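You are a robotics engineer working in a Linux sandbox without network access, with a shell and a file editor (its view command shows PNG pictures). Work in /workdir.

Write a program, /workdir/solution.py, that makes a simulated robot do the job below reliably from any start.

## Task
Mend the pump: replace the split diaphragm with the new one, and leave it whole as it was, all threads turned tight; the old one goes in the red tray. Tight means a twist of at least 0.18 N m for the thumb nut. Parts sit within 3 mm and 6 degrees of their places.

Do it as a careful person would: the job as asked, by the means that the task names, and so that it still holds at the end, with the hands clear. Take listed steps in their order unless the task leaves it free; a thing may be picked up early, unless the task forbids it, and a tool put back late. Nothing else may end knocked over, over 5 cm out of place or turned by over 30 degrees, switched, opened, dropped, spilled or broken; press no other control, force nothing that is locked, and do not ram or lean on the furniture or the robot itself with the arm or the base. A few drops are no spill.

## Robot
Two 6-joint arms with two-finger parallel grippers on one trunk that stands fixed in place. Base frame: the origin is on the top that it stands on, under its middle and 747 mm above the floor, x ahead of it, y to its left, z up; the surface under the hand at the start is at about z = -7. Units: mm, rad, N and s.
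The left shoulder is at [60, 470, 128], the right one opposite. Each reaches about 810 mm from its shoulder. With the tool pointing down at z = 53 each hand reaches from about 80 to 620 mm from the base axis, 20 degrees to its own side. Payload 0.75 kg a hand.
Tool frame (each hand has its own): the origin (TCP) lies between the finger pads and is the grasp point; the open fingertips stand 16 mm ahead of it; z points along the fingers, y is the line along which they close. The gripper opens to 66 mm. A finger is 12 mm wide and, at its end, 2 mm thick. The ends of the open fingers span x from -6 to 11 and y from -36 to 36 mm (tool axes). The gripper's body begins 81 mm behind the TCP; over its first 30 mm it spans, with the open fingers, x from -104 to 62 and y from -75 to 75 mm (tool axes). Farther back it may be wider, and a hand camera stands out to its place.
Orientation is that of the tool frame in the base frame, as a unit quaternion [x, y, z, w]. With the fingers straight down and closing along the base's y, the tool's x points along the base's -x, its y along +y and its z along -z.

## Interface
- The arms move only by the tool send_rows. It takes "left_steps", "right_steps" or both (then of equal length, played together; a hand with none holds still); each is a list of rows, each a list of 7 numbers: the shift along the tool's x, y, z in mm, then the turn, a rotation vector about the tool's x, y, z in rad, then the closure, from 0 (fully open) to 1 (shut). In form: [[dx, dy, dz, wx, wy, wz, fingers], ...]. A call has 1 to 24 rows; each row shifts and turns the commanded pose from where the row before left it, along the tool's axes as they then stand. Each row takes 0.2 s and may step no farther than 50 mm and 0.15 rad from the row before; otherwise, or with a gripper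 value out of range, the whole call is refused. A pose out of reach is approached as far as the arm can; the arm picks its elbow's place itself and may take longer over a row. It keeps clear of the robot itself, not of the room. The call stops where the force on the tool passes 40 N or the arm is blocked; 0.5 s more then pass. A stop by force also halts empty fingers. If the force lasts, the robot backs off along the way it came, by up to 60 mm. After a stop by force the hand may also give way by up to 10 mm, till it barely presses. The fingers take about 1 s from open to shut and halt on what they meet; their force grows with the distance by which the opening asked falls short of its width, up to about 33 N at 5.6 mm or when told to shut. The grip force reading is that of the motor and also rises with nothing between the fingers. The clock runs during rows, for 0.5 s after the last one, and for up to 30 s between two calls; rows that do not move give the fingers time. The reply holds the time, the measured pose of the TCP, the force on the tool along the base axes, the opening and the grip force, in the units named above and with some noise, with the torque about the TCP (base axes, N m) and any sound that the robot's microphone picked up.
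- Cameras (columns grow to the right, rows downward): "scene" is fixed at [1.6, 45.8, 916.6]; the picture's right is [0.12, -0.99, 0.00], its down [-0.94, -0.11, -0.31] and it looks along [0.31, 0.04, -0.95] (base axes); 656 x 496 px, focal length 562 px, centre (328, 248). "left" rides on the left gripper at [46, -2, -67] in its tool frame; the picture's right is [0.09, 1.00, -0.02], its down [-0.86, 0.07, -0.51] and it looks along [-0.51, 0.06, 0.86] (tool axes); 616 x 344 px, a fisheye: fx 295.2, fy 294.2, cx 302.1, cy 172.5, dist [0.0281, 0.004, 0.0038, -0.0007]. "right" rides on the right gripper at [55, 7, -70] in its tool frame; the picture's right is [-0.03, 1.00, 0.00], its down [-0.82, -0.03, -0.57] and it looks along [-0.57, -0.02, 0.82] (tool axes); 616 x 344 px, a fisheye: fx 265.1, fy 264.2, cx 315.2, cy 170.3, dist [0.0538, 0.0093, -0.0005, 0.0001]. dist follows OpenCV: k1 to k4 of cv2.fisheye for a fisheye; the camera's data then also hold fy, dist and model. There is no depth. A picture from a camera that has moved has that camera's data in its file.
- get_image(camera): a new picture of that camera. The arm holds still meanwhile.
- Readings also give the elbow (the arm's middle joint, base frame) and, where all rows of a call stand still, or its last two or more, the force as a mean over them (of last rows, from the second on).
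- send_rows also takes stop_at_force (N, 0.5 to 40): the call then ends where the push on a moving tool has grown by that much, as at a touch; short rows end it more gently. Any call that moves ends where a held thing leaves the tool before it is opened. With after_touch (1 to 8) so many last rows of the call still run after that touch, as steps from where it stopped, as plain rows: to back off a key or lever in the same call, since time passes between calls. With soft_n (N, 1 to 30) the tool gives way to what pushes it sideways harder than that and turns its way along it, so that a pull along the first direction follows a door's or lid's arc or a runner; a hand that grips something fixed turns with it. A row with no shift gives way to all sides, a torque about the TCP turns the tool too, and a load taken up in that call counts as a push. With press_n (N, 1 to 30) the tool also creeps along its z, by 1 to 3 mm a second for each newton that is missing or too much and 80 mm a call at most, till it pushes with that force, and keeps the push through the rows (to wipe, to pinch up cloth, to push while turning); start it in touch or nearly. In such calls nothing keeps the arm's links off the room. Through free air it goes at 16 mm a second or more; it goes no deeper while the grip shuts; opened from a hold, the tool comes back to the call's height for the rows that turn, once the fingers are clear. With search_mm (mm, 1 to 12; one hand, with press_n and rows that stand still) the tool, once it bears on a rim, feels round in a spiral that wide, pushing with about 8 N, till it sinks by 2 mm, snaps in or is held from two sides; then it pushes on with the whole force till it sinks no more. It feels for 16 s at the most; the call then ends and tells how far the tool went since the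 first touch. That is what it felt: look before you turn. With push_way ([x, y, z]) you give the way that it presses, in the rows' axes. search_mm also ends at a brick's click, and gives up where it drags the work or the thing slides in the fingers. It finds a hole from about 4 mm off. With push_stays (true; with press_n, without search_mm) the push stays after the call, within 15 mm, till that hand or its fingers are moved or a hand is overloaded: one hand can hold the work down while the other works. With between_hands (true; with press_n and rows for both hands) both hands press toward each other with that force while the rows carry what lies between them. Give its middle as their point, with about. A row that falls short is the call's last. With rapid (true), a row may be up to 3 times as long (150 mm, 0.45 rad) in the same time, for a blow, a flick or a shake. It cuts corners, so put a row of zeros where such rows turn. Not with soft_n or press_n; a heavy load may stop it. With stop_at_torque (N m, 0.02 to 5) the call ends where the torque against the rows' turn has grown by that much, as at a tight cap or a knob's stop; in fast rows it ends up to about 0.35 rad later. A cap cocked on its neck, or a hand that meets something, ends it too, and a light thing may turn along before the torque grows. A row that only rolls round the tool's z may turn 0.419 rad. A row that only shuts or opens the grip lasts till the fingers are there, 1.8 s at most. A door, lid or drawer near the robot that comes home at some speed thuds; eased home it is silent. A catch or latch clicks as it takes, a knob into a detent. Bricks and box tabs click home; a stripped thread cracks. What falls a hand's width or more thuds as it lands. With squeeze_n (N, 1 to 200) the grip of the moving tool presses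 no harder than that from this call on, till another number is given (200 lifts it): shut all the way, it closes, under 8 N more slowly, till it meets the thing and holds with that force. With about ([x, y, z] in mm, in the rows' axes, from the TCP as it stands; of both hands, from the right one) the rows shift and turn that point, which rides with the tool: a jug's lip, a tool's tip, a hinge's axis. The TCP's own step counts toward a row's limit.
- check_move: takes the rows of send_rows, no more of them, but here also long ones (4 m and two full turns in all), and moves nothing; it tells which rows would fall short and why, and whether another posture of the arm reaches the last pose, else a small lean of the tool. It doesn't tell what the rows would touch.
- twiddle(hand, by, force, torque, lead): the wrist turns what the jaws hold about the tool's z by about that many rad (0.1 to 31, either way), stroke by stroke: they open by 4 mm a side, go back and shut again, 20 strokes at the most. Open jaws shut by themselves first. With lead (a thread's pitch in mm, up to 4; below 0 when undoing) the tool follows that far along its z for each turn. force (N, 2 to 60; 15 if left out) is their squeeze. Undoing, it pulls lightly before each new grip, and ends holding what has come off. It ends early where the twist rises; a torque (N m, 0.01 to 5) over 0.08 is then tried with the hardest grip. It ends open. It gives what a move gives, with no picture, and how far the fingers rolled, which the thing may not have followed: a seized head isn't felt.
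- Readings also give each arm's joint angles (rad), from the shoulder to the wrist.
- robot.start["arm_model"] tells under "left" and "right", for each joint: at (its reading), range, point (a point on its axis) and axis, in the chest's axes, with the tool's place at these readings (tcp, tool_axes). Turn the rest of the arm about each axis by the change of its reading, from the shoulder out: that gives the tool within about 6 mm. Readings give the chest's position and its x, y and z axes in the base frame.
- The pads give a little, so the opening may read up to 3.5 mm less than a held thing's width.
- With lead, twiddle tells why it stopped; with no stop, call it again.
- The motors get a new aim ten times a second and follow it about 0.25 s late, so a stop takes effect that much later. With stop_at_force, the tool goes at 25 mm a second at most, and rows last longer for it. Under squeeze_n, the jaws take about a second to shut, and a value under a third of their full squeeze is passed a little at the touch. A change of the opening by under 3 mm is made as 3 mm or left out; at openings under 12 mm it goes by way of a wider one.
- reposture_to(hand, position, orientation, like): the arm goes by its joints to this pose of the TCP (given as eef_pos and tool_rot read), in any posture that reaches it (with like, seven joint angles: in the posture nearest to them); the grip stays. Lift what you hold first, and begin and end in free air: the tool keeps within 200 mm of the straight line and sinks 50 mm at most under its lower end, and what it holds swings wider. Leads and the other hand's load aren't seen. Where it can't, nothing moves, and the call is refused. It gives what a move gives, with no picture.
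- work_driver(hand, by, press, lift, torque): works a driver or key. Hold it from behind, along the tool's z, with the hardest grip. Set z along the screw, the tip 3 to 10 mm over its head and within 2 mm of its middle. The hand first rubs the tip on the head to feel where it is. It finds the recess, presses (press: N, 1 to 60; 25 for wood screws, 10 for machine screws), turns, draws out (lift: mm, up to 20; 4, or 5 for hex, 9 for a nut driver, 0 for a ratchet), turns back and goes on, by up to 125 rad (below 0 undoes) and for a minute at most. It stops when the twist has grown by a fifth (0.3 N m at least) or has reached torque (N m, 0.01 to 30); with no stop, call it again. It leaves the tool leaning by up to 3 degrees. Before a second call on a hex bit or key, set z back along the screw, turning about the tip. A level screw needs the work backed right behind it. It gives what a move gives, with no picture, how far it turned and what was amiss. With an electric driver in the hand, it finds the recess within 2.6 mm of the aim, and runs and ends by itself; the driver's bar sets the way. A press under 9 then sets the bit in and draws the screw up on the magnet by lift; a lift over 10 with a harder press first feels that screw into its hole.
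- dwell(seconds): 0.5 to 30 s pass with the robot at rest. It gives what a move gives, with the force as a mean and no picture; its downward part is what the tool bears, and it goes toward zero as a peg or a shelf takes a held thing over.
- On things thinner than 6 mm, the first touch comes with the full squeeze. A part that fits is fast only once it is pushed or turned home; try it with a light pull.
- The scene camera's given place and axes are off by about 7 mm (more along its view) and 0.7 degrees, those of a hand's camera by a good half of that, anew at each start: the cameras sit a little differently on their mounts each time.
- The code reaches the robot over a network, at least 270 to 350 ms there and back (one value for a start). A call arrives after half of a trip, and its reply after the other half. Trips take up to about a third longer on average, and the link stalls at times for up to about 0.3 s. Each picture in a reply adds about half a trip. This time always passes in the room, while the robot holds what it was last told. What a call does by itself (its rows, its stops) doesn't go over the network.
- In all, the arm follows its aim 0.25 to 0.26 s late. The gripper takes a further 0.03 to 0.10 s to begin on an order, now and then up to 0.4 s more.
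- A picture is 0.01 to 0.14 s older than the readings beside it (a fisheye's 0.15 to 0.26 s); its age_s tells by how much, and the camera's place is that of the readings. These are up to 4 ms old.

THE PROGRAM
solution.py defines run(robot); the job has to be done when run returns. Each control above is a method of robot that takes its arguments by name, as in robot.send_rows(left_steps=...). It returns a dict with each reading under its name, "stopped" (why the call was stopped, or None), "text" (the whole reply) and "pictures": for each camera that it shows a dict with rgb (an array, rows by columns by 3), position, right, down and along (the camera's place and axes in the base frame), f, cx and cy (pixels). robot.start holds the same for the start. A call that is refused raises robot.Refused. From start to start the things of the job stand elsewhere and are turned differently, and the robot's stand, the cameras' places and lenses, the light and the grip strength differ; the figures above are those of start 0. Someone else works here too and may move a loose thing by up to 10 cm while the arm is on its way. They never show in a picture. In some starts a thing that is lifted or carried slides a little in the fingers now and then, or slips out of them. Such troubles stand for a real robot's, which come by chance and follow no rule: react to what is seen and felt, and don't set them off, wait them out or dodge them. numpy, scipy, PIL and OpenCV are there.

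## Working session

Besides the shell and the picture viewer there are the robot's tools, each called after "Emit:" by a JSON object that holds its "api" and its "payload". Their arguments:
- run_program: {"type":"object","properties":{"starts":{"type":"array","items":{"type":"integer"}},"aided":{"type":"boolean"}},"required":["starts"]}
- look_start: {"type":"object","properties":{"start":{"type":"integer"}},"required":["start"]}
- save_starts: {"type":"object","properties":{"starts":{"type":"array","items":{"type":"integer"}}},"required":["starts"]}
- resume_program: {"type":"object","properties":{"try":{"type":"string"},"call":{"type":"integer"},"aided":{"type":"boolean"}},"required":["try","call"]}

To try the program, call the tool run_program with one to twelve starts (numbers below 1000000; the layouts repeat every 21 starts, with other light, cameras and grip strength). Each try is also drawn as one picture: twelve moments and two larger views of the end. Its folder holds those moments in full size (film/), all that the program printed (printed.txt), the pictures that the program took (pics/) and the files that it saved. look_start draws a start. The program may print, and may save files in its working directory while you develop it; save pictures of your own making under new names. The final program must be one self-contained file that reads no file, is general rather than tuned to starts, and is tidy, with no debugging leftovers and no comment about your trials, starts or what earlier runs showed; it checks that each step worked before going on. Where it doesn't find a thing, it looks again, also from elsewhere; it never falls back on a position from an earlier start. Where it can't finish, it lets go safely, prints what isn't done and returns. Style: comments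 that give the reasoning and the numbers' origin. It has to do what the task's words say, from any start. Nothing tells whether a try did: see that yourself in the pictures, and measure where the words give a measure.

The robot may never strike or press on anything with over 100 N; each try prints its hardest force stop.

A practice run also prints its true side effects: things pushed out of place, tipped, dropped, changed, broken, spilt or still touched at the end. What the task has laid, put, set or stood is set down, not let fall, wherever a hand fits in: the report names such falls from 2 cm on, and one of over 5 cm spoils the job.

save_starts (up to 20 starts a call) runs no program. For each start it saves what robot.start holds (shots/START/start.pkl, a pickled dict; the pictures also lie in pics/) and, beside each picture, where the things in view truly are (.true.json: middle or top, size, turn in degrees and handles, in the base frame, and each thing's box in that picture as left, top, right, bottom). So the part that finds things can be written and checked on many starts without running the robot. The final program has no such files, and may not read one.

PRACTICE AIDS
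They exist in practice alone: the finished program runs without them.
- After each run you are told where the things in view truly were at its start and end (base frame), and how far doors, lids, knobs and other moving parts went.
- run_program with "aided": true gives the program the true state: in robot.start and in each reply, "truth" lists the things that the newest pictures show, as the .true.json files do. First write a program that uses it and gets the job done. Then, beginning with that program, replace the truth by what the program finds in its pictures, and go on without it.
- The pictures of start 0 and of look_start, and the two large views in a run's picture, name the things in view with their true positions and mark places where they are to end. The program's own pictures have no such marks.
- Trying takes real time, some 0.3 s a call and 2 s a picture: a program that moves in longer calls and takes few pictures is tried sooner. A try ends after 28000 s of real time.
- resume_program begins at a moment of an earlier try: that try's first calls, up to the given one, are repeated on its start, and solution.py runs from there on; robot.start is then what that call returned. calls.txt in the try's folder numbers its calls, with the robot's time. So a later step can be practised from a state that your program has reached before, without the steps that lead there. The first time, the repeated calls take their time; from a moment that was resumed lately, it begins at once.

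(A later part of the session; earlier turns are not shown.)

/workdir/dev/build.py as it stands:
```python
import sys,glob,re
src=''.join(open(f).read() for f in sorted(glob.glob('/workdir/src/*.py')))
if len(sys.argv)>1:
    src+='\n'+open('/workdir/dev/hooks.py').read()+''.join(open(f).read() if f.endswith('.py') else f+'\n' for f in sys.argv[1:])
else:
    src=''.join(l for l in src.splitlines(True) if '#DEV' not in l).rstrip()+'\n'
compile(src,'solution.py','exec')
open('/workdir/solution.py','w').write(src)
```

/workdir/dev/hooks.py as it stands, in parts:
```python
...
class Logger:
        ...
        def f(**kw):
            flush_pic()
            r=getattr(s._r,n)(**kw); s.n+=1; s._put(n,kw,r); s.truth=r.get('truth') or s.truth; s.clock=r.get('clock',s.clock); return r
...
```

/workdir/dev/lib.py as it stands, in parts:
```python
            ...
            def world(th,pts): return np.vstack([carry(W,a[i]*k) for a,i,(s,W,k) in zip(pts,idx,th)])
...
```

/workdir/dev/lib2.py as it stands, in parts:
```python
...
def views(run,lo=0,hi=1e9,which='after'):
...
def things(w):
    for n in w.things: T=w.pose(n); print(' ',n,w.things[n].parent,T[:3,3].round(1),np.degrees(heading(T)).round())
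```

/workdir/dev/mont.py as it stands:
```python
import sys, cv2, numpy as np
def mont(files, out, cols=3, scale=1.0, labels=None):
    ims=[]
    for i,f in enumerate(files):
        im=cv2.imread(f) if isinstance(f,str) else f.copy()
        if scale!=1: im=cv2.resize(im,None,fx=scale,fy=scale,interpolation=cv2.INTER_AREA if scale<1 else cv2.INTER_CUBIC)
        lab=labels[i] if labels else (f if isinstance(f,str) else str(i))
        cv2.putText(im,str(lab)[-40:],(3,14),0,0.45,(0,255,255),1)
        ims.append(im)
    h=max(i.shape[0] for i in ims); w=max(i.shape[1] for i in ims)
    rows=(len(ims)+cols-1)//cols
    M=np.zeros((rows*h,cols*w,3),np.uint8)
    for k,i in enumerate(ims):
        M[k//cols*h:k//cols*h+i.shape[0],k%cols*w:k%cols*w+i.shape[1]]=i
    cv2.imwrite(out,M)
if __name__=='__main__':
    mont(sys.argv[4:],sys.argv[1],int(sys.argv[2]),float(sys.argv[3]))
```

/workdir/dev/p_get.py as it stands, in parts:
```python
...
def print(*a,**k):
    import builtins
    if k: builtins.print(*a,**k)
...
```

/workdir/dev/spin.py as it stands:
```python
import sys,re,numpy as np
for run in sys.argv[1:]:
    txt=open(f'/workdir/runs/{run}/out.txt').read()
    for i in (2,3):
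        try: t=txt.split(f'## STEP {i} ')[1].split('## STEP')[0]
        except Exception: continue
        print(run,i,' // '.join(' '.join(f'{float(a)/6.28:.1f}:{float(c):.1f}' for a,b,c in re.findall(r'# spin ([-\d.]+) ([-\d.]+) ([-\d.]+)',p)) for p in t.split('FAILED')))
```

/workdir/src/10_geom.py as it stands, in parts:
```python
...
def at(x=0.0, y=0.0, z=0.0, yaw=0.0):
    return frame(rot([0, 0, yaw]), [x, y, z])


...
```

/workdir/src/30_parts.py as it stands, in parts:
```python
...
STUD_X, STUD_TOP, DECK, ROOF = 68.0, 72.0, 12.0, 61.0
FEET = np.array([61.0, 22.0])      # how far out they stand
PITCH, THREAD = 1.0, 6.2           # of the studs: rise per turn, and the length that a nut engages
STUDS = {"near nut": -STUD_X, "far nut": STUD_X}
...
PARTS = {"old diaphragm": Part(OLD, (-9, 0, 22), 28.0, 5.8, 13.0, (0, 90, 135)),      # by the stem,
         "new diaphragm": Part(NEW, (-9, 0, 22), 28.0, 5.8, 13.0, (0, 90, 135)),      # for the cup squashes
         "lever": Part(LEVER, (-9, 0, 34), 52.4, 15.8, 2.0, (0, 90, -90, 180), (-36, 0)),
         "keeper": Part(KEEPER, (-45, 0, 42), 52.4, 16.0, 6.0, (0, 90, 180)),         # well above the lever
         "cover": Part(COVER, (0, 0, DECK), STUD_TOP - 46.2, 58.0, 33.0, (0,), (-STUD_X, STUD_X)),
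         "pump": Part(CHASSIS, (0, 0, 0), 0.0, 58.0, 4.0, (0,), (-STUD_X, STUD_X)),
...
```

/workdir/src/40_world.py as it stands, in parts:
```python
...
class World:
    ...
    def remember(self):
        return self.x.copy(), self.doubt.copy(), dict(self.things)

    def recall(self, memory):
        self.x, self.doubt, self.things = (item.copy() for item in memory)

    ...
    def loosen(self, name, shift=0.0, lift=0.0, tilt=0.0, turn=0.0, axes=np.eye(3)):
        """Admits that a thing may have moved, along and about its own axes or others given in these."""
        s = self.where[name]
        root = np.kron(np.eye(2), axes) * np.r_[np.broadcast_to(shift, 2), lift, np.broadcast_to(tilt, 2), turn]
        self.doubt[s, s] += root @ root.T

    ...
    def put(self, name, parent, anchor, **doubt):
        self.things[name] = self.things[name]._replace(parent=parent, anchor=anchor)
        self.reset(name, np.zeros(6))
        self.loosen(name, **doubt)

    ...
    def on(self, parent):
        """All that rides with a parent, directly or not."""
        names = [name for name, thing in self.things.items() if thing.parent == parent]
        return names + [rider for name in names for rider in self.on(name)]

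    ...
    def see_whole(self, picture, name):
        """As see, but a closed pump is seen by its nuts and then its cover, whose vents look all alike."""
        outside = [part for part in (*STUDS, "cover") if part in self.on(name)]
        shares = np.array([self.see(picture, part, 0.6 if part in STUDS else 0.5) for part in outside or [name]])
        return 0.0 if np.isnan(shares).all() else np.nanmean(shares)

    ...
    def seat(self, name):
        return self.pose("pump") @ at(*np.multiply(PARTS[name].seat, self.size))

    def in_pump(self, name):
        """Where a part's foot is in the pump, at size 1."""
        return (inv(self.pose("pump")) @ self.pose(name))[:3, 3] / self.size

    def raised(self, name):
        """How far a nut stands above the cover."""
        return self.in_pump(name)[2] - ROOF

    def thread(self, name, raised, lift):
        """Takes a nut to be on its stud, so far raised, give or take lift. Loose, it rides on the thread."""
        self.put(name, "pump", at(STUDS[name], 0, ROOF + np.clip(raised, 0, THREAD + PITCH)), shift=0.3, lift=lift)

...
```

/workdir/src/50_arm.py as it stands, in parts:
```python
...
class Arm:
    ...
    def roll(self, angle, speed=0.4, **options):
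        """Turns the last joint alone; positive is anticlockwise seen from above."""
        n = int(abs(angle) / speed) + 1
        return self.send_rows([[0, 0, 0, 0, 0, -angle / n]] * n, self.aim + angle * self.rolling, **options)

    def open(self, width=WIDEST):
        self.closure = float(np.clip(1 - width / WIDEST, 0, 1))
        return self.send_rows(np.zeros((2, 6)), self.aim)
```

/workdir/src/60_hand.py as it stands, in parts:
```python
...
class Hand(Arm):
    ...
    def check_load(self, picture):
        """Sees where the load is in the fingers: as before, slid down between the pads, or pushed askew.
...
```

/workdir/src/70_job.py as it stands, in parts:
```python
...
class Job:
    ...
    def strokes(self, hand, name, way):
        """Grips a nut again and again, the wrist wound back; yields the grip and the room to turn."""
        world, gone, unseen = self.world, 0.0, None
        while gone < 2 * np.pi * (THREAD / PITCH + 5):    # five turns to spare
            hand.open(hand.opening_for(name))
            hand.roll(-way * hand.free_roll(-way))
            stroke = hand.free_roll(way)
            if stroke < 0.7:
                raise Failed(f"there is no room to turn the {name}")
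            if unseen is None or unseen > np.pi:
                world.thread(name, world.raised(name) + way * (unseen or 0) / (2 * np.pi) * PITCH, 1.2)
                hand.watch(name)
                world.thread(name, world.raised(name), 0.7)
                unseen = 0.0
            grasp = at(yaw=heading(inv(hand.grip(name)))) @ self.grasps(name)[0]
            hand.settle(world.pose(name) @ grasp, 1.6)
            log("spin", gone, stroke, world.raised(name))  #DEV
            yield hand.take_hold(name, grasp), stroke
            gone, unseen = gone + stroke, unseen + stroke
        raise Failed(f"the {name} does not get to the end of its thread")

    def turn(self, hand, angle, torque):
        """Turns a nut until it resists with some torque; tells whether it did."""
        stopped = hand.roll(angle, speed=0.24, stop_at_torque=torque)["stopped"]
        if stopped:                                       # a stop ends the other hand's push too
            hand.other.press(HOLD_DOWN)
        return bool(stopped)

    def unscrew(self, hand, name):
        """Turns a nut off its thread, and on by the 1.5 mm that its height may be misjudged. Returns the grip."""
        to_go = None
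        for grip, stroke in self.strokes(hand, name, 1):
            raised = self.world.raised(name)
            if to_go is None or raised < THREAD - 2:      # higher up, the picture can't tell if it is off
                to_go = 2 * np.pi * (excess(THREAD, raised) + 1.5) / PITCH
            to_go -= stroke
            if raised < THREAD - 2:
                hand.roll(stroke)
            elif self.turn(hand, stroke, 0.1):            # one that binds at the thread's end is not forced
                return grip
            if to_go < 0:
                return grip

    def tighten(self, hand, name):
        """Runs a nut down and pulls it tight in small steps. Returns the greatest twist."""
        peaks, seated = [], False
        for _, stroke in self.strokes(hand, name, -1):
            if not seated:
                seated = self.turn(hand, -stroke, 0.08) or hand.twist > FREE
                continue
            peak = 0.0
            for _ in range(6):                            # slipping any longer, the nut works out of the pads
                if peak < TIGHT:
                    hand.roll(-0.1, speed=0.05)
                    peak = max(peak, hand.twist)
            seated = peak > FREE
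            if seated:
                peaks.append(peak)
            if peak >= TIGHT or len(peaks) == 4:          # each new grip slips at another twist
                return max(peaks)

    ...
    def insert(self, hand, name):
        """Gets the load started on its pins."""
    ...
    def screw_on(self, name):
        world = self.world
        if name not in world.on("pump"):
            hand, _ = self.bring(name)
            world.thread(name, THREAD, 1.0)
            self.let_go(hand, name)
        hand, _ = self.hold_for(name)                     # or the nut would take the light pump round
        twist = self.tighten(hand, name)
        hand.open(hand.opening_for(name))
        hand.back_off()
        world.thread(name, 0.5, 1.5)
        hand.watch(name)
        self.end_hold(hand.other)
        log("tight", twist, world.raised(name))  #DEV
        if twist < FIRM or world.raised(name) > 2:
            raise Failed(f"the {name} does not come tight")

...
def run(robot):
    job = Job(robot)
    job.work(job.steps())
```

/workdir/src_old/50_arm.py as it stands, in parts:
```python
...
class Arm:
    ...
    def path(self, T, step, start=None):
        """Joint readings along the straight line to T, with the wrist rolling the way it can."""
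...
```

```bash
cd /workdir && cat > dev/stay.py <<'EOF'
exec(open('/workdir/dev/lib2.py').read())
import re
from multiprocessing import Pool
def one(run):
    L=open(f'/workdir/runs/{run}/out.txt').read().split('\n')
    ns=[]
    for a,b in zip(L,L[1:]):
        m=re.match(r'(\d+)\s+see (\w+ nut|keeper|old diaphragm|lever) ',b)
        if 'move<lift' in a and m: ns.append((int(m[1]),m[2]))
    out=[]
    for n,name in ns:
        p=views(run,n,n,'before')[n]; w=p.w
        if 'nut' in name and 'cover' not in w.on('pump'): continue
        if np.linalg.norm(w.in_pump(name)[:2]-PARTS[name].seat[:2])>15: continue
        h=w.arms[w.things[name].parent]; h.check_load(p); w.loosen("pump", shift=1.5, turn=0.015)
        before,height=w.remember(),w.seat(name)[2,3]
        plain=w.see_whole(p,'pump'); k=sum(int(f['known'].sum()) for f in p.fits[-1:]); w.recall(before)
        w.loosen("pump", shift=2, lift=5, tilt=0.05, turn=0.02)
        loose=w.see_whole(p,'pump'); risen=w.seat(name)[2,3]-height
        out.append(f'{n} {name[:4]} {plain:.2f}/{loose:.2f} {risen:.1f} n{k}')
    return run[-3:]+': '+' | '.join(out)
runs=[os.path.basename(d) for r in sys.argv[1:] for d in sorted(glob.glob(f'/workdir/runs/{r}*'))]
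with Pool(4) as P:
    for s in P.imap(one,runs): print(s)
EOF
nproc; timeout 550 python3 dev/stay.py 073 2>&1 | tail -14; grep -l "does not come up" runs/0[3-6]*/out.txt | tr '\n' ' '
```

```text
2
714: 
715: 
716: 
717: 
718: 
720: 
721: 
722: 
723: 
724: 
725: 
726: 
runs/045_start3/out.txt runs/045_start8/out.txt runs/048_start12/out.txt runs/050_start9/out.txt 
```

```bash
cd /workdir && cat dev/l.sh; grep -n -A4 "^523 " runs/073_start715/out.txt | cut -c1-150
```

```text
#!/bin/bash
# log lines lo..hi of a run
awk -v a=$2 -v b=$3 '$1>=a && $1<=b' /workdir/runs/$1/out.txt | grep -vE "${4:-  miss|# gap|settle}" | sed -E 's/ tilt 0 yaw.*//; s/ tilt 0.0//; s/ s [01]\.[0-9]+//; s/ in table //; s/..stops so far.*//' | cut -c1-165
1062:523 1288.2s r move<lift 8 [252.7  50.   94.5] F [ 5.7 17.4  1.8] Mz -0.05 w 23.0 hold 21.2  
1063:523       miss [0.1 0.5 0. ] dq [ 1.1  2.2 -4.  -2.7  1.3  2.1] bias [ -6.8  -1.7 -19.1  20.9   7.1 -10.9] q [1.22, 0.78, 0.77, -0.02, 1.56, -2.6
1064-524    see far nut 0.98 |u| 0.8 at [252.4  50.1  74.4] yaw -135.3 tilt 0.2 in right [-0.1  0.2 19.4] s 0.980 
1065-524    see cover 0.86 |u| 3.4 at [181.6  66.   12.3] yaw -14.9 tilt 6.0 in pump [ 0. -0. 12.] s 0.980 
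1066-525 1291.5s r move<lift 8 [252.1  49.9  82.9] F [2.  4.8 1.1] Mz -0.06 w 23.0 hold 21.7  
1067-525       miss [-0.6  0.3  4.3] dq [ 2.7 -6.2 -2.6 -4.1  3.5  1.2] bias [ -6.8  -1.7 -19.1  20.9   7.1 -10.9] q [1.23, 0.78, 0.82, -0.03, 1.51, -
```

```bash
cd /workdir && sed -i "s|L=open(f'/workdir/runs/{run}/out.txt').read().split('\\\\n')|L=[l for l in open(f'/workdir/runs/{run}/out.txt').read().split('\\\\n') if '  miss' not in l]|; s/Pool(4)/Pool(2)/" dev/stay.py && grep -n "L=" dev/stay.py && timeout 570 python3 dev/stay.py 073 2>&1 | tail -14
```

```text
5:    L=[l for l in open(f'/workdir/runs/{run}/out.txt').read().split('\n') if '  miss' not in l]
    h=w.arms[w.things[name].parent]; h.check_load(p); w.loosen("pump", shift=1.5, turn=0.015)
      ~~~~~~^^^^^^^^^^^^^^^^^^^^^^^
KeyError: 'pump'
"""

The above exception was the direct cause of the following exception:

Traceback (most recent call last):
  File "/workdir/dev/stay.py", line 24, in <module>
    for s in P.imap(one,runs): print(s)
             ~~~~~~^^^^^^^^^^
KeyError: 'pump'
```

```bash
cd /workdir && sed -i "s|        if 'nut' in name and 'cover' not in w.on('pump'): continue|        if w.things[name].parent not in w.arms: continue|" dev/stay.py && timeout 570 python3 dev/stay.py 073 2>&1 | tail -14
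```

```text
714: 171 near 0.97/0.97 -0.2 n87 | 265 far  0.98/0.98 -0.0 n296 | 323 keep 0.79/0.79 0.3 n29 | 348 leve 0.80/0.80 -1.0 n71 | 380 old  0.78/0.80 -0.3 n143
715: 317 near 0.95/0.98 -0.6 n171 | 524 far  0.69/0.76 6.2 n114 | 625 far  0.75/0.72 5.9 n119 | 664 far  0.58/0.84 15.3 n385 | 704 far  0.86/0.88 0.8 n378 | 771 keep 0.77/0.83 -0.7 n47 | 797 leve 0.86/0.91 -0.2 n66 | 829 old  0.81/0.73 -0.8 n73
716: 239 near 0.92/0.92 -0.4 n52 | 350 far  0.99/0.99 -0.1 n345 | 413 keep 0.81/0.88 -0.9 n32 | 438 leve 0.74/0.81 -1.2 n78 | 468 old  0.88/0.90 -0.4 n173
717: 131 near 0.93/0.92 -0.4 n408 | 238 far  0.97/0.98 -0.6 n157 | 297 keep 0.83/0.77 -1.3 n30 | 323 leve 0.87/0.86 -0.5 n69 | 352 old  0.67/0.73 -1.1 n113
718: 149 near 0.96/0.96 0.6 n75 | 225 far  0.93/0.93 -0.1 n349 | 287 keep 0.86/0.80 -0.9 n57 | 311 leve 0.85/0.88 -1.4 n85 | 340 old  0.79/0.81 -0.1 n106
720: 123 near 0.96/0.96 -0.1 n125 | 214 far  0.95/0.98 -1.5 n365 | 273 keep 0.90/0.93 -0.5 n41 | 297 leve 0.83/0.77 -1.0 n71 | 327 old  0.75/0.72 -0.3 n122
721: 151 near 1.00/1.00 -0.7 n113 | 234 far  0.88/0.91 -0.5 n225 | 293 keep 0.74/0.70 0.0 n34 | 322 leve 0.70/0.74 -0.9 n79 | 352 old  0.69/0.63 0.1 n134
722: 166 near 0.96/0.95 0.3 n404 | 274 far  0.90/0.60 -0.5 n113 | 335 keep 0.77/0.83 0.7 n35 | 362 leve 0.98/0.93 -0.2 n61 | 391 old  0.73/0.74 -0.7 n131
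723: 164 near 0.91/0.91 0.4 n342 | 244 far  0.88/0.97 -0.3 n197 | 309 keep 0.91/0.97 0.2 n35 | 335 leve 0.77/0.78 -0.6 n79 | 367 old  0.78/0.80 -0.3 n114
724: 116 near 0.97/0.98 -0.3 n137 | 261 far  0.96/0.96 -0.5 n156 | 321 keep 0.79/0.81 -2.5 n29 | 347 leve 0.87/0.88 -0.6 n77 | 379 old  0.83/0.81 -1.0 n149
725: 122 near 0.99/0.98 0.5 n94 | 206 far  0.95/0.95 0.3 n263 | 266 keep 0.79/0.90 1.4 n19 | 292 leve 0.83/0.88 0.6 n77 | 323 old  0.88/0.90 -0.8 n104
726: 264 near 0.91/0.84 -1.0 n91 | 407 far  1.00/1.00 -0.4 n105 | 471 keep 0.97/0.97 0.4 n39 | 495 leve 0.80/0.92 0.2 n51 | 528 old  0.81/0.80 -0.3 n124
```

```bash
cd /workdir && cat dev/ed.py && python3 - <<'EOF'
import sys; sys.path.insert(0,'dev')
from ed import *
s=open('src/70_job.py').read()
a=s.index('    def unscrew('); b=s.index('    def tighten(')
s=s[:a]+'''    def unscrew(self, hand, name):
        """Turns a nut until it rises no more; one that binds at the thread's end is not forced. The last
        stroke is short, so that the camera sees the pump as before while the nut is lifted. Returns the grip."""
        turns, heights = [0.0], []
        for grip, stroke in self.strokes(hand, name, 1):
            heights.append(self.world.raised(name))
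            # Two turns on the thread make 2 mm; a height is seen to 0.3 mm, and up to half a turn late.
            is_off = turns[-1] > 2 and heights[-1] - np.interp(turns[-1] - 2, turns, heights) < 0.7
            if heights[-1] < THREAD / 2:
                hand.roll(stroke)
            elif self.turn(hand, 0.3 if is_off else stroke, 0.1) or is_off:
                return grip
            turns.append(turns[-1] + stroke / (2 * np.pi))

'''+s[b:]
s=s.replace("while gone < 2 * np.pi * (THREAD / PITCH + 5):    # five turns to spare","while gone < 2 * np.pi * (THREAD / PITCH + 6):    # with turns to spare")
s=s.replace("world.thread(name, THREAD, 1.0)","world.thread(name, THREAD, 1.2)")
open('src/70_job.py','w').write(s)
s=open('src/40_world.py').read()
s=s.replace("self.put(name, \"pump\", at(STUDS[name], 0, ROOF + np.clip(raised, 0, THREAD + PITCH)), shift=0.3, lift=lift)","self.put(name, \"pump\", at(STUDS[name], 0, ROOF + np.clip(raised, 0, THREAD + 1.5)), shift=0.3, lift=lift)")
open('src/40_world.py','w').write(s)
s=open('src/30_parts.py').read()
s=s.replace("PITCH, THREAD = 1.0, 6.2           # of the studs: rise per turn, and the length that a nut engages","PITCH, THREAD = 1.0, 6.0           # of the studs: rise per turn, and the length that a nut engages (4 to 7)")
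open('src/30_parts.py','w').write(s)
EOF
diff -r bak/src_073 src | head -70; for f in runs/06[4-7]_*/out.txt runs/073_*/out.txt; do n=$(awk '/## STEP 2 /{p=1} /## STEP 4 /{p=0} p&&/torque grew/' $f | wc -l); [ $n -gt 0 ] && echo $f $n; done; sed -n 540,603p src/70_job.py
```

```text
import glob
def rep(old,new,count=1):
    hits=[(f,open(f).read()) for f in sorted(glob.glob('/workdir/src/*.py'))]
    n=sum(s.count(old) for f,s in hits); assert n==count,(n,old)
    for f,s in hits:
        if old in s: open(f,'w').write(s.replace(old,new))
def between(a,b,new):
    "replace from a up to (not including) b"
    hits=[(f,open(f).read()) for f in sorted(glob.glob('/workdir/src/*.py')) if a in open(f).read()]
    assert len(hits)==1 and hits[0][1].count(a)==1,(len(hits),a); f,s=hits[0]; i=s.index(a); j=s.index(b,i+1) if b else len(s)
    open(f,'w').write(s[:i]+new+s[j:])
diff -r bak/src_073/30_parts.py src/30_parts.py
6c6
< PITCH, THREAD = 1.0, 6.2           # of the studs: rise per turn, and the length that a nut engages
---
> PITCH, THREAD = 1.0, 6.0           # of the studs: rise per turn, and the length that a nut engages (4 to 7)
diff -r bak/src_073/40_world.py src/40_world.py
264c264
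<         self.put(name, "pump", at(STUDS[name], 0, ROOF + np.clip(raised, 0, THREAD + PITCH)), shift=0.3, lift=lift)
---
>         self.put(name, "pump", at(STUDS[name], 0, ROOF + np.clip(raised, 0, THREAD + 1.5)), shift=0.3, lift=lift)
diff -r bak/src_073/70_job.py src/70_job.py
399c399
<         while gone < 2 * np.pi * (THREAD / PITCH + 5):    # five turns to spare
---
>         while gone < 2 * np.pi * (THREAD / PITCH + 6):    # with turns to spare
425,426c425,427
<         """Turns a nut off its thread, and on by the 1.5 mm that its height may be misjudged. Returns the grip."""
<         to_go = None
---
>         """Turns a nut until it rises no more; one that binds at the thread's end is not forced. The last
>         stroke is short, so that the camera sees the pump as before while the nut is lifted. Returns the grip."""
>         turns, heights = [0.0], []
428,432c429,432
<             raised = self.world.raised(name)
<             if to_go is None or raised < THREAD - 2:      # higher up, the picture can't tell if it is off
<                 to_go = 2 * np.pi * (excess(THREAD, raised) + 1.5) / PITCH
<             to_go -= stroke
<             if raised < THREAD - 2:
---
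>             heights.append(self.world.raised(name))
>             # Two turns on the thread make 2 mm; a height is seen to 0.3 mm, and up to half a turn late.
>             is_off = turns[-1] > 2 and heights[-1] - np.interp(turns[-1] - 2, turns, heights) < 0.7
>             if heights[-1] < THREAD / 2:
434,436c434
<             elif self.turn(hand, stroke, 0.1):            # one that binds at the thread's end is not forced
<                 return grip
<             if to_go < 0:
---
>             elif self.turn(hand, 0.3 if is_off else stroke, 0.1) or is_off:
437a436
>             turns.append(turns[-1] + stroke / (2 * np.pi))
653c652
<             world.thread(name, THREAD, 1.0)
---
>             world.thread(name, THREAD, 1.2)
runs/073_start715/out.txt 3
        yaws = ALL_ROUND if part.is_round else np.zeros(1)
        poses = turned(world.seat(name), yaws) @ inv(hand.grip(name))
        rating = hand.rate(poses, hand.opening_for(name), ())
        if name in STUDS:                                 # start where the wrist has most of a turn left
            rating = np.where(rating > -np.inf, -abs(hand.solve(poses)[0] @ hand.rolling - 2.5), rating)
        else:                                             # the camera sees most looking along the pump
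            rating += 2 * np.cos(yaws)
        if rating.max() == -np.inf:
            raise Failed(f"the {hand.side} hand can't bring the {name} to its place")
        yaw = yaws[rating.argmax()]

        def over(height):
            return world.pose("pump") @ at(*np.r_[part.seat[:2], height] * world.size, yaw) @ inv(hand.grip(name))

        def come_over():
            hand.go(hand.within_reach(over(STUD_TOP + MARGIN)))
            picture, was = hand.look(), world.seat(name)
            hand.check_load(picture)
            seen = name != "cover" and world.recognise(picture, "pump", enough=0.55)
            return seen and np.linalg.norm((world.seat(name) - was)[:3, 3]) < 10

        if name == "cover" or not come_over():            # the load hides the pump, or that has been moved
            self.find("pump", enough=0.55)
            come_over()
        hand.move(over(part.entry + 8), step=8)
        for offset in PROBES:
            self.line_up(hand, name, yaw, offset)
            log("probe", offset, world.in_pump(name))  #DEV
            hand.sink(world.size * (world.in_pump(name)[2] - part.entry) + 5)
            if name in STUDS and world.in_pump(name)[2] > part.entry - 2.5:
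                hand.press(3)                             # turning under a light push, it finds the stud
                hand.roll(-3.0, speed=0.24)
                hand.press(0)
            log("sunk", world.in_pump(name) - [0, 0, part.entry])  #DEV
            if world.in_pump(name)[2] < part.entry - (1.2 if name in PUSH_FITS else 2.5):
                return over
            hand.sink(-8)
            hand.move(over(part.entry + 8))
            world.loosen("pump", shift=0.4, turn=0.003)
        world.lost.add("pump")
        raise Failed(f"the {name} does not go over its pins")

    def let_go(self, hand, name):
        self.world.loosen("pump", shift=1.5, turn=0.015)
        hand.press(0)
        hand.open(hand.opening_for(name))
        hand.back_off(60)

    def bring(self, name):
        """Fetches a part and starts it on its pins."""
        hand = self.fitter(name)
        hand.other.rest()
        if name == "cover" or name in STUDS:              # these hide their studs, so look beforehand
            hand.open()
            for x in STUDS.values() if name == "cover" else [STUDS[name]]:
                for picture in hand.views(carry(self.world.pose("pump"), [0.7 * x, 0, ROOF]), (140, 140), (0, 0.3)):
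                    if self.world.recognise(picture, "pump") and name in STUDS:
                        self.world.see(picture, "pump")
        self.fetch(hand, name, self.world.seat(name))
        return hand, self.insert(hand, name)

    def slide_on(self, name):
        hand, over = self.bring(name)
        hand.move(over(PARTS[name].seat[2] + 1), step=3, learn=0)
```

```bash
cd /workdir && cat > dev/plat2.py <<'EOF'
import sys,re,glob,os,numpy as np
R=[];least=[]
for d in sorted(glob.glob('/workdir/runs/06[4-7]_*')+glob.glob('/workdir/runs/07[3-9]_*')):
    txt=open(d+'/out.txt').read()
    for i in (2,3):
        try: t=txt.split(f'## STEP {i} ')[1].split('## STEP')[0]
        except Exception: continue
        for p in t.split('FAILED'):
            S=np.array([[float(x) for x in m] for m in re.findall(r'# spin ([-\d.]+) ([-\d.]+) ([-\d.]+)',p)])
            if len(S)<6: continue
            T,H=S[:,0]/2/np.pi,S[:,2]; top=np.median(H[-3:])
            rise=np.array([H[k]-np.interp(T[k]-2,T[:k+1],H[:k+1]) if T[k]>2 and H[k]>=3 else 9 for k in range(len(T))])
            on=H<top-0.5
            if on.any(): least.append((round(rise[on].min(),2),d[-3:],i))
            k=np.flatnonzero(rise<0.7)
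            if len(k): R.append((round(H[k[0]]-top,1),round(T[k[0]]-T[np.argmax(H>top-0.3)],1)))
print(len(least),sorted(least)[:6]); R=np.array(R); print(len(R),'height-top',R[:,0].min(),R[:,0].max(),'turns past',R[:,1].min(),R[:,1].max())
EOF
python3 dev/plat2.py; python3 dev/unused.py; python3 dev/build.py "MAXFAIL=14"
```

```text
120 [(np.float64(-0.2), '693', 2), (np.float64(1.37), '647', 2), (np.float64(1.49), '659', 2), (np.float64(1.51), '723', 2), (np.float64(1.54), '655', 2), (np.float64(1.55), '697', 2)]
61 height-top -0.8 0.4 turns past -0.5 2.2
unused def run
unused def run
run {'WORLD'}
search {'score'}
leaflet {'score'}
__init__ {'LOG', 'OUT'}
unused const RESUME
undefined set()
```

```bash
cd /workdir && for d in runs/06*_start693; do python3 dev/spin.py $(basename $d) | head -1; done
```

```text
066_start693 2 0.0:0.7 0.3:0.7 0.6:1.0 1.0:1.0 1.3:1.6 1.6:1.6 1.9:2.2 2.2:2.2 2.5:2.8 2.9:2.8 3.2:3.5 3.5:3.5 3.8:4.2 4.1:4.2 4.5:4.9 4.8:4.9 5.1:6.0 5.3:6.0 5.5:6.0 5.7:6.7 5.9:6.7 6.1:6.7 6.3:6.9 6.5:6.9 6.8:6.9 7.0:6.9 7.2:6.9
067_start693 2 0.0:0.6 0.3:0.6 0.6:1.2 1.0:1.2 1.3:1.8 1.6:1.8 1.9:2.4 2.2:2.4 2.5:2.9 2.9:2.9 3.2:3.7 3.5:3.7 3.8:4.1 4.1:4.1 4.4:5.4 4.6:5.4 4.8:5.4 5.0:6.1 5.2:6.1 5.4:6.1 5.6:6.8 5.8:6.8 6.1:6.0 6.4:6.0 6.8:5.9 7.1:5.9 7.4:6.8 7.6:6.8
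```

Emit:
{"api": "run_program", "payload": {"starts": [715,716,727,728,729,730,731,732,733,734,735,736]}}

```text
start 715: the program ran to its end; ended at 2310 s after 958 calls; force stops 0; side effects: none; picture: runs/074_start715/film.png
truly, at the start (base frame, mm): air pump middle [193.0, 204.0, 32.0], turned -52.0 degrees; pump cover middle [197.0, 199.0, 33.0], turned -52.0 degrees; new diaphragm middle [204.0, 479.0, 8.0], turned 135.0 degrees; thumb nut middle [156.0, 252.0, 63.0], turned 58.0 degrees; thumb nut middle [238.0, 147.0, 65.0], turned 143.0 degrees; scrap top [213.0, -28.0, 1.0], turned 173.0 degrees; teal t-shirt middle [290.0, -323.0, 32.0], its own corners (two of the hem, then the upper outer ends) [[311.0, -385.0, -2.0], [267.0, -331.0, -2.0], [307.0, -218.0, -2.0], [331.0, -301.0, -2.0]], the middle of its top edge [313.0, -309.0, 74.0], 17% lying open; spares board middle [309.0, 401.0, 1.0], turned -122.0 degrees; air pump leaflet middle [472.0, 240.0, 130.0], turned -103.0 degrees; orange towel middle [356.0, 656.0, 18.0], its own corners [[263.0, 670.0, -2.0], [300.0, 578.0, -2.0], [364.0, 535.0, 0.0], [452.0, 724.0, -2.0]], 23% lying open; sponge filter leaflet middle [447.0, -890.0, 130.0], turned -93.0 degrees
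truly, at the end (base frame, mm): air pump middle [192.0, 203.0, 32.0], turned -53.0 degrees; pump cover middle [195.0, 198.0, 33.0], turned -53.0 degrees; thumb nut middle [155.0, 251.0, 63.0], turned 15.0 degrees; thumb nut middle [235.0, 145.0, 63.0], turned 148.0 degrees; split diaphragm middle [219.0, -36.0, 12.0], turned 171.0 degrees; scrap top [213.0, -28.0, 1.0], turned 173.0 degrees; orange towel middle [356.0, 656.0, 18.0], its own corners [[263.0, 670.0, -2.0], [300.0, 578.0, -2.0], [364.0, 535.0, 0.0], [452.0, 724.0, -2.0]], 23% lying open; spares board middle [309.0, 401.0, 1.0], turned -122.0 degrees; teal t-shirt middle [290.0, -323.0, 32.0], its own corners (two of the hem, then the upper outer ends) [[311.0, -385.0, -2.0], [267.0, -331.0, -2.0], [307.0, -218.0, -2.0], [331.0, -301.0, -2.0]], the middle of its top edge [318.0, -308.0, 67.0], 17% lying open; temple leaflet middle [243.0, -878.0, 130.0], turned -93.0 degrees; sponge filter leaflet middle [447.0, -890.0, 130.0], turned -93.0 degrees; air pump leaflet middle [472.0, 240.0, 130.0], turned -103.0 degrees
The pump is mended, both nuts are tight, and the old diaphragm is in the tray.

start 716: the program ran to its end; ended at 1639 s after 736 calls; force stops 0; side effects: none; picture: runs/074_start716/film.png
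truly, at the start (base frame, mm): 
truly, at the end (base frame, mm): 
496 the near nut has moved
The pump is mended, both nuts are tight, and the old diaphragm is in the tray.

start 727: the program ran to its end; ended at 1476 s after 656 calls; force stops 0; side effects: none; picture: runs/074_start727/film.png
truly, at the start (base frame, mm): air pump middle [211.0, 103.0, 35.0], turned -76.0 degrees; pump cover middle [212.0, 98.0, 35.0], turned -76.0 degrees; new diaphragm middle [310.0, 295.0, 19.0], turned 6.0 degrees; thumb nut middle [196.0, 163.0, 67.0], turned 70.0 degrees; thumb nut middle [228.0, 33.0, 66.0], turned -76.0 degrees; scrap top [300.0, -113.0, 3.0], turned 20.0 degrees; red tray middle [300.0, -113.0, 10.0], turned 20.0 degrees; air pump leaflet middle [517.0, -23.0, 132.0], turned -96.0 degrees; spares board middle [304.0, 318.0, 4.0], turned -105.0 degrees; orange towel middle [403.0, 545.0, 20.0], its own corners [[311.0, 561.0, 0.0], [346.0, 468.0, 0.0], [410.0, 424.0, 2.0], [500.0, 613.0, 0.0]], 23% lying open
truly, at the end (base frame, mm): air pump middle [206.0, 110.0, 35.0], turned -74.0 degrees; pump cover middle [208.0, 106.0, 35.0], turned -74.0 degrees; thumb nut middle [189.0, 169.0, 66.0], turned 96.0 degrees; thumb nut middle [226.0, 40.0, 66.0], turned -168.0 degrees; split diaphragm middle [298.0, -109.0, 14.0], turned 30.0 degrees; scrap top [300.0, -114.0, 3.0], turned 20.0 degrees; teal t-shirt middle [325.0, -433.0, 34.0], its own corners (two of the hem, then the upper outer ends) [[345.0, -494.0, 1.0], [301.0, -440.0, 1.0], [343.0, -328.0, 1.0], [365.0, -411.0, 0.0]], the middle of its top edge [347.0, -418.0, 76.0], 17% lying open; orange towel middle [403.0, 545.0, 20.0], its own corners [[311.0, 561.0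, 0.0], [346.0, 468.0, 0.0], [410.0, 424.0, 2.0], [500.0, 613.0, 0.0]], 23% lying open; spares board middle [304.0, 318.0, 4.0], turned -105.0 degrees; temple leaflet middle [270.0, -986.0, 132.0], turned -94.0 degrees
The pump is mended, both nuts are tight, and the old diaphragm is in the tray.

start 728: the program ran to its end; ended at 1576 s after 709 calls; force stops 0; side effects: none; picture: runs/074_start728/film.png
truly, at the start (base frame, mm): air pump middle [226.0, 153.0, 36.0], turned -14.0 degrees; pump cover middle [232.0, 151.0, 37.0], turned -14.0 degrees; new diaphragm middle [317.0, 283.0, 11.0], turned 115.0 degrees; thumb nut middle [165.0, 169.0, 70.0], turned 167.0 degrees; thumb nut middle [299.0, 134.0, 70.0], turned 175.0 degrees; scrap top [301.0, -56.0, 4.0], turned -102.0 degrees; teal t-shirt middle [316.0, -387.0, 35.0], its own corners (two of the hem, then the upper outer ends) [[339.0, -448.0, 1.0], [293.0, -396.0, 1.0], [329.0, -282.0, 1.0], [355.0, -364.0, 1.0]], the middle of its top edge [338.0, -372.0, 77.0], 17% lying open; orange towel middle [343.0, 593.0, 21.0], its own corners [[250.0, 604.0, 1.0], [290.0, 513.0, 1.0], [357.0, 473.0, 3.0], [437.0, 666.0, 1.0]], 23% lying open; spares board middle [198.0, 357.0, 4.0], turned -141.0 degrees; air pump leaflet middle [491.0, 198.0, 133.0], turned -86.0 degrees
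truly, at the end (base frame, mm): air pump middle [221.0, 152.0, 36.0], turned -16.0 degrees; pump cover middle [227.0, 150.0, 37.0], turned -16.0 degrees; thumb nut middle [160.0, 169.0, 69.0], turned -167.0 degrees; thumb nut middle [294.0, 131.0, 69.0], turned 41.0 degrees; split diaphragm middle [314.0, -66.0, 15.0], turned 18.0 degrees; scrap top [302.0, -57.0, 4.0], turned -102.0 degrees; orange towel middle [343.0, 593.0, 21.0], its own corners [[250.0, 604.0, 1.0], [290.0, 513.0, 1.0], [357.0, 473.0, 3.0], [437.0, 666.0, 1.0]], 23% lying open; teal t-shirt middle [316.0, -387.0, 35.0], its own corners (two of the hem, then the upper outer ends) [[339.0, -448.0, 1.0], [293.0, -396.0, 1.0], [329.0, -282.0, 1.0], [355.0, -364.0, 1.0]], the middle of its top edge [338.0, -372.0, 77.0], 17% lying open; spares board middle [198.0, 357.0, 4.0], turned -141.0 degrees; temple leaflet middle [290.0, -943.0, 133.0], turned -91.0 degrees; sponge filter leaflet middle [495.0, -947.0, 133.0], turned -91.0 degrees
223 the far nut does not come down on the table
225 the right hand finds no clear way
227 the right hand finds no clear way
The pump is mended, both nuts are tight, and the old diaphragm is in the tray.

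start 729: the program ran to its end; ended at 1686 s after 767 calls; force stops 0; side effects: none; picture: runs/074_start729/film.png
truly, at the start (base frame, mm): 
truly, at the end (base frame, mm): 
The pump is mended, both nuts are tight, and the old diaphragm is in the tray.

start 730: the program ran to its end; ended at 1621 s after 709 calls; force stops 0; side effects: none; picture: runs/074_start730/film.png
truly, at the start (base frame, mm): air pump middle [266.0, 65.0, 30.0], turned -95.0 degrees; pump cover middle [266.0, 59.0, 30.0], turned -95.0 degrees; new diaphragm middle [143.0, 303.0, 5.0], turned 42.0 degrees; thumb nut middle [272.0, 128.0, 62.0], turned -95.0 degrees; thumb nut middle [260.0, -11.0, 62.0], turned -95.0 degrees; scrap top [353.0, -90.0, -3.0], turned -84.0 degrees; red tray middle [353.0, -90.0, 3.0], turned -84.0 degrees; air pump leaflet middle [507.0, 96.0, 126.0], turned -88.0 degrees; spares board middle [248.0, 372.0, -3.0], turned -142.0 degrees; teal t-shirt middle [445.0, -371.0, 28.0], its own corners (two of the hem, then the upper outer ends) [[479.0, -426.0, -6.0], [424.0, -384.0, -6.0], [438.0, -265.0, -6.0], [479.0, -341.0, -6.0]], the middle of its top edge [463.0, -352.0, 70.0], 17% lying open
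truly, at the end (base frame, mm): air pump middle [262.0, 68.0, 30.0], turned -95.0 degrees; pump cover middle [262.0, 63.0, 30.0], turned -96.0 degrees; thumb nut middle [268.0, 132.0, 62.0], turned -60.0 degrees; thumb nut middle [255.0, -7.0, 62.0], turned -165.0 degrees; split diaphragm middle [349.0, -94.0, 8.0], turned -101.0 degrees; scrap top [353.0, -90.0, -3.0], turned -85.0 degrees; orange towel middle [291.0, 598.0, 14.0], its own corners [[198.0, 591.0, -6.0], [254.0, 509.0, -6.0], [327.0, 482.0, -4.0], [370.0, 686.0, -6.0]], 23% lying open; spares board middle [248.0, 372.0, -3.0], turned -142.0 degrees; teal t-shirt middle [445.0, -371.0, 28.0], its own corners (two of the hem, then the upper outer ends) [[479.0, -426.0, -6.0], [424.0, -384.0, -6.0], [438.0, -265.0, -6.0], [479.0, -341.0, -6.0]], the middle of its top edge [463.0, -352.0, 70.0], 17% lying open; temple leaflet middle [522.0, -922.0, 126.0], turned -81.0 degrees
348 the new diaphragm is not where it was
The pump is mended, both nuts are tight, and the old diaphragm is in the tray.

start 731: the program ran to its end; ended at 1531 s after 710 calls; force stops 1, the hardest at 44 N; side effects: none; picture: runs/074_start731/film.png
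truly, at the start (base frame, mm): air pump middle [215.0, 65.0, 35.0], turned -72.0 degrees; pump cover middle [217.0, 59.0, 36.0], turned -72.0 degrees; new diaphragm middle [314.0, 370.0, 9.0], turned -102.0 degrees; thumb nut middle [195.0, 126.0, 68.0], turned -72.0 degrees; thumb nut middle [239.0, -8.0, 69.0], turned -131.0 degrees; scrap top [356.0, -137.0, 1.0], turned -80.0 degrees; red tray middle [356.0, -137.0, 8.0], turned -80.0 degrees; spares board middle [251.0, 265.0, 2.0], turned -19.0 degrees; air pump leaflet middle [548.0, 44.0, 130.0], turned -96.0 degrees; teal t-shirt middle [432.0, -433.0, 33.0], its own corners (two of the hem, then the upper outer ends) [[458.0, -492.0, -1.0], [409.0, -443.0, -1.0], [438.0, -327.0, -1.0], [470.0, -407.0, -1.0]], the middle of its top edge [453.0, -416.0, 74.0], 17% lying open
truly, at the end (base frame, mm): air pump middle [213.0, 68.0, 35.0], turned -77.0 degrees; pump cover middle [214.0, 61.0, 35.0], turned -77.0 degrees; thumb nut middle [198.0, 130.0, 68.0], turned -110.0 degrees; thumb nut middle [231.0, -7.0, 68.0], turned -52.0 degrees; split diaphragm middle [349.0, -137.0, 13.0], turned -65.0 degrees; scrap top [356.0, -136.0, 1.0], turned -80.0 degrees; orange towel middle [402.0, 548.0, 19.0], its own corners [[308.0, 553.0, -1.0], [354.0, 465.0, -2.0], [422.0, 429.0, 0.0], [491.0, 626.0, -2.0]], 23% lying open; teal t-shirt middle [432.0, -433.0, 33.0], its own corners (two of the hem, then the upper outer ends) [[458.0, -492.0, -1.0], [409.0, -443.0, -1.0], [438.0, -327.0, -1.0], [470.0, -407.0, -1.0]], the middle of its top edge [453.0, -416.0, 74.0], 17% lying open; spares board middle [251.0, 265.0, 2.0], turned -19.0 degrees
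461 the left hand has run into something or lost its grip
The pump is mended, both nuts are tight, and the old diaphragm is in the tray.

start 732: the program ran to its end; ended at 1737 s after 762 calls; force stops 0; side effects: none; picture: runs/074_start732/film.png
truly, at the start (base frame, mm): 
truly, at the end (base frame, mm): 
205 the right hand has run into something or lost its grip
244 the far nut does not come up with the fingers
The pump is mended, both nuts are tight, and the old diaphragm is in the tray.

start 733: the program ran to its end; ended at 1688 s after 781 calls; force stops 0; side effects: none; picture: runs/074_start733/film.png
truly, at the start (base frame, mm): air pump middle [223.0, 130.0, 33.0], turned -80.0 degrees; pump cover middle [224.0, 124.0, 34.0], turned -80.0 degrees; new diaphragm middle [404.0, 409.0, 8.0], turned -175.0 degrees; thumb nut middle [212.0, 191.0, 65.0], turned -80.0 degrees; thumb nut middle [236.0, 57.0, 66.0], turned -25.0 degrees; scrap top [262.0, -49.0, 1.0], turned -93.0 degrees; red tray middle [262.0, -49.0, 8.0], turned -93.0 degrees; air pump leaflet middle [542.0, 182.0, 130.0], turned -98.0 degrees; spares board middle [241.0, 409.0, 1.0], turned 45.0 degrees; teal t-shirt middle [292.0, -340.0, 32.0], its own corners (two of the hem, then the upper outer ends) [[310.0, -403.0, -2.0], [269.0, -347.0, -2.0], [315.0, -236.0, -1.0], [334.0, -320.0, -2.0]], the middle of its top edge [315.0, -327.0, 74.0], 17% lying open
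truly, at the end (base frame, mm): air pump middle [221.0, 139.0, 33.0], turned -80.0 degrees; pump cover middle [221.0, 134.0, 34.0], turned -80.0 degrees; thumb nut middle [210.0, 200.0, 65.0], turned -25.0 degrees; thumb nut middle [234.0, 65.0, 65.0], turned -112.0 degrees; split diaphragm middle [256.0, -49.0, 12.0], turned -125.0 degrees; scrap top [262.0, -49.0, 1.0], turned -93.0 degrees; orange towel middle [409.0, 634.0, 18.0], its own corners [[317.0, 653.0, -2.0], [349.0, 559.0, -2.0], [411.0, 513.0, 0.0], [508.0, 697.0, -2.0]], 23% lying open; spares board middle [241.0, 409.0, 1.0], turned 45.0 degrees; teal t-shirt middle [292.0, -340.0, 32.0], its own corners (two of the hem, then the upper outer ends) [[310.0, -403.0, -2.0], [269.0, -347.0, -2.0], [315.0, -236.0, -1.0], [334.0, -320.0, -2.0]], the middle of its top edge [315.0, -327.0, 74.0], 17% lying open; temple leaflet middle [216.0, -891.0, 130.0], turned -96.0 degrees; sponge filter leaflet middle [420.0, -914.0, 130.0], turned -96.0 degrees
414 the new diaphragm is not where it was
The pump is mended, both nuts are tight, and the old diaphragm is in the tray.

start 734: the program ran to its end; ended at 1739 s after 823 calls; force stops 0; side effects: none; picture: runs/074_start734/film.png
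truly, at the start (base frame, mm): air pump middle [297.0, 82.0, 31.0], turned -139.0 degrees; pump cover middle [293.0, 78.0, 32.0], turned -139.0 degrees; new diaphragm middle [341.0, 201.0, 7.0], turned -129.0 degrees; thumb nut middle [344.0, 123.0, 63.0], turned -139.0 degrees; thumb nut middle [241.0, 34.0, 63.0], turned -139.0 degrees; scrap top [289.0, -102.0, -1.0], turned -70.0 degrees; red tray middle [289.0, -102.0, 6.0], turned -70.0 degrees; spares board middle [226.0, 304.0, 0.0], turned -37.0 degrees; air pump leaflet middle [513.0, 50.0, 128.0], turned -83.0 degrees; orange towel middle [291.0, 545.0, 17.0], its own corners [[198.0, 542.0, -4.0], [250.0, 458.0, -4.0], [321.0, 427.0, -2.0], [373.0, 629.0, -4.0]], 23% lying open; teal t-shirt middle [402.0, -430.0, 30.0], its own corners (two of the hem, then the upper outer ends) [[434.0, -487.0, -3.0], [381.0, -442.0, -3.0], [400.0, -324.0, -3.0], [438.0, -401.0, -4.0]], the middle of its top edge [422.0, -412.0, 72.0], 17% lying open
truly, at the end (base frame, mm): air pump middle [294.0, 84.0, 31.0], turned -135.0 degrees; pump cover middle [290.0, 79.0, 32.0], turned -135.0 degrees; thumb nut middle [338.0, 129.0, 63.0], turned 116.0 degrees; thumb nut middle [242.0, 32.0, 63.0], turned -49.0 degrees; split diaphragm middle [302.0, -114.0, 11.0], turned -172.0 degrees; scrap top [289.0, -102.0, -1.0], turned -70.0 degrees; teal t-shirt middle [402.0, -430.0, 30.0], its own corners (two of the hem, then the upper outer ends) [[434.0, -487.0, -3.0], [381.0, -442.0, -3.0], [400.0, -324.0, -3.0], [438.0, -401.0, -4.0]], the middle of its top edge [422.0, -412.0, 72.0], 17% lying open; spares board middle [226.0, 304.0, 0.0], turned -37.0 degrees
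The pump is mended, both nuts are tight, and the old diaphragm is in the tray.

start 735: the program ran to its end; ended at 1894 s after 916 calls; force stops 0; side effects: none; picture: runs/074_start735/film.png
truly, at the start (base frame, mm): air pump middle [225.0, 37.0, 27.0], turned -74.0 degrees; pump cover middle [226.0, 32.0, 27.0], turned -74.0 degrees; new diaphragm middle [301.0, 301.0, 4.0], turned 143.0 degrees; thumb nut middle [208.0, 93.0, 57.0], turned -32.0 degrees; thumb nut middle [244.0, -30.0, 58.0], turned -79.0 degrees; scrap top [379.0, -33.0, -3.0], turned 60.0 degrees; red tray middle [379.0, -33.0, 3.0], turned 60.0 degrees; spares board middle [410.0, 329.0, -3.0], turned -56.0 degrees; air pump leaflet middle [590.0, 83.0, 126.0], turned -101.0 degrees; teal t-shirt middle [295.0, -407.0, 28.0], its own corners (two of the hem, then the upper outer ends) [[305.0, -471.0, -6.0], [271.0, -411.0, -6.0], [329.0, -307.0, -6.0], [338.0, -393.0, -6.0]], the middle of its top edge [319.0, -397.0, 70.0], 17% lying open; orange towel middle [527.0, 546.0, 14.0], its own corners [[438.0, 576.0, -6.0], [459.0, 478.0, -6.0], [515.0, 425.0, -4.0], [633.0, 597.0, -6.0]], 23% lying open
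truly, at the end (base frame, mm): air pump middle [216.0, 38.0, 27.0], turned -79.0 degrees; pump cover middle [216.0, 31.0, 27.0], turned -79.0 degrees; thumb nut middle [205.0, 95.0, 56.0], turned 105.0 degrees; thumb nut middle [228.0, -30.0, 56.0], turned -77.0 degrees; split diaphragm middle [380.0, -32.0, 7.0], turned 167.0 degrees; scrap top [379.0, -34.0, -3.0], turned 61.0 degrees; teal t-shirt middle [295.0, -407.0, 28.0], its own corners (two of the hem, then the upper outer ends) [[305.0, -471.0, -6.0], [271.0, -411.0, -6.0], [329.0, -307.0, -6.0], [338.0, -393.0, -6.0]], the middle of its top edge [319.0, -397.0, 70.0], 17% lying open; orange towel middle [527.0, 546.0, 14.0], its own corners [[438.0, 576.0, -6.0], [459.0, 478.0, -6.0], [515.0, 425.0, -4.0], [633.0, 597.0, -6.0]], 23% lying open; spares board middle [410.0, 329.0, -3.0], turned -56.0 degrees; temple leaflet middle [153.0, -945.0, 126.0], turned -103.0 degrees; sponge filter leaflet middle [352.0, -992.0, 126.0], turned -103.0 degrees
The pump is mended, both nuts are tight, and the old diaphragm is in the tray.

start 736: the program ran to its end; ended at 1783 s after 790 calls; force stops 0; side effects: none; picture: runs/074_start736/film.png
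truly, at the start (base frame, mm): air pump middle [193.0, 204.0, 32.0], turned -52.0 degrees; pump cover middle [197.0, 199.0, 33.0], turned -52.0 degrees; new diaphragm middle [204.0, 479.0, 8.0], turned 135.0 degrees; thumb nut middle [156.0, 252.0, 63.0], turned 58.0 degrees; thumb nut middle [238.0, 147.0, 65.0], turned 143.0 degrees; scrap top [213.0, -28.0, 1.0], turned 173.0 degrees; spares board middle [309.0, 401.0, 1.0], turned -122.0 degrees; teal t-shirt middle [290.0, -323.0, 32.0], its own corners (two of the hem, then the upper outer ends) [[311.0, -385.0, -2.0], [267.0, -331.0, -2.0], [307.0, -218.0, -2.0], [331.0, -301.0, -2.0]], the middle of its top edge [313.0, -309.0, 74.0], 17% lying open; air pump leaflet middle [472.0, 240.0, 130.0], turned -103.0 degrees; orange towel middle [356.0, 656.0, 18.0], its own corners [[263.0, 670.0, -2.0], [300.0, 578.0, -2.0], [364.0, 535.0, 0.0], [452.0, 724.0, -2.0]], 23% lying open; sponge filter leaflet middle [447.0, -890.0, 130.0], turned -93.0 degrees
truly, at the end (base frame, mm): air pump middle [194.0, 206.0, 32.0], turned -53.0 degrees; pump cover middle [198.0, 201.0, 33.0], turned -52.0 degrees; thumb nut middle [157.0, 254.0, 63.0], turned 32.0 degrees; thumb nut middle [238.0, 148.0, 63.0], turned 159.0 degrees; split diaphragm middle [217.0, -31.0, 12.0], turned 144.0 degrees; scrap top [213.0, -27.0, 1.0], turned 173.0 degrees; orange towel middle [356.0, 656.0, 18.0], its own corners [[263.0, 670.0, -2.0], [300.0, 578.0, -2.0], [364.0, 535.0, 0.0], [452.0, 724.0, -2.0]], 23% lying open; spares board middle [309.0, 401.0, 1.0], turned -122.0 degrees; teal t-shirt middle [290.0, -323.0, 32.0], its own corners (two of the hem, then the upper outer ends) [[311.0, -385.0, -2.0], [267.0, -331.0,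 -2.0], [307.0, -218.0, -2.0], [331.0, -301.0, -2.0]], the middle of its top edge [313.0, -309.0, 74.0], 17% lying open; temple leaflet middle [243.0, -878.0, 130.0], turned -93.0 degrees; sponge filter leaflet middle [447.0, -890.0, 130.0], turned -93.0 degrees; air pump leaflet middle [472.0, 240.0, 130.0], turned -103.0 degrees
545 the near nut is not where it was
The pump is mended, both nuts are tight, and the old diaphragm is in the tray.
```

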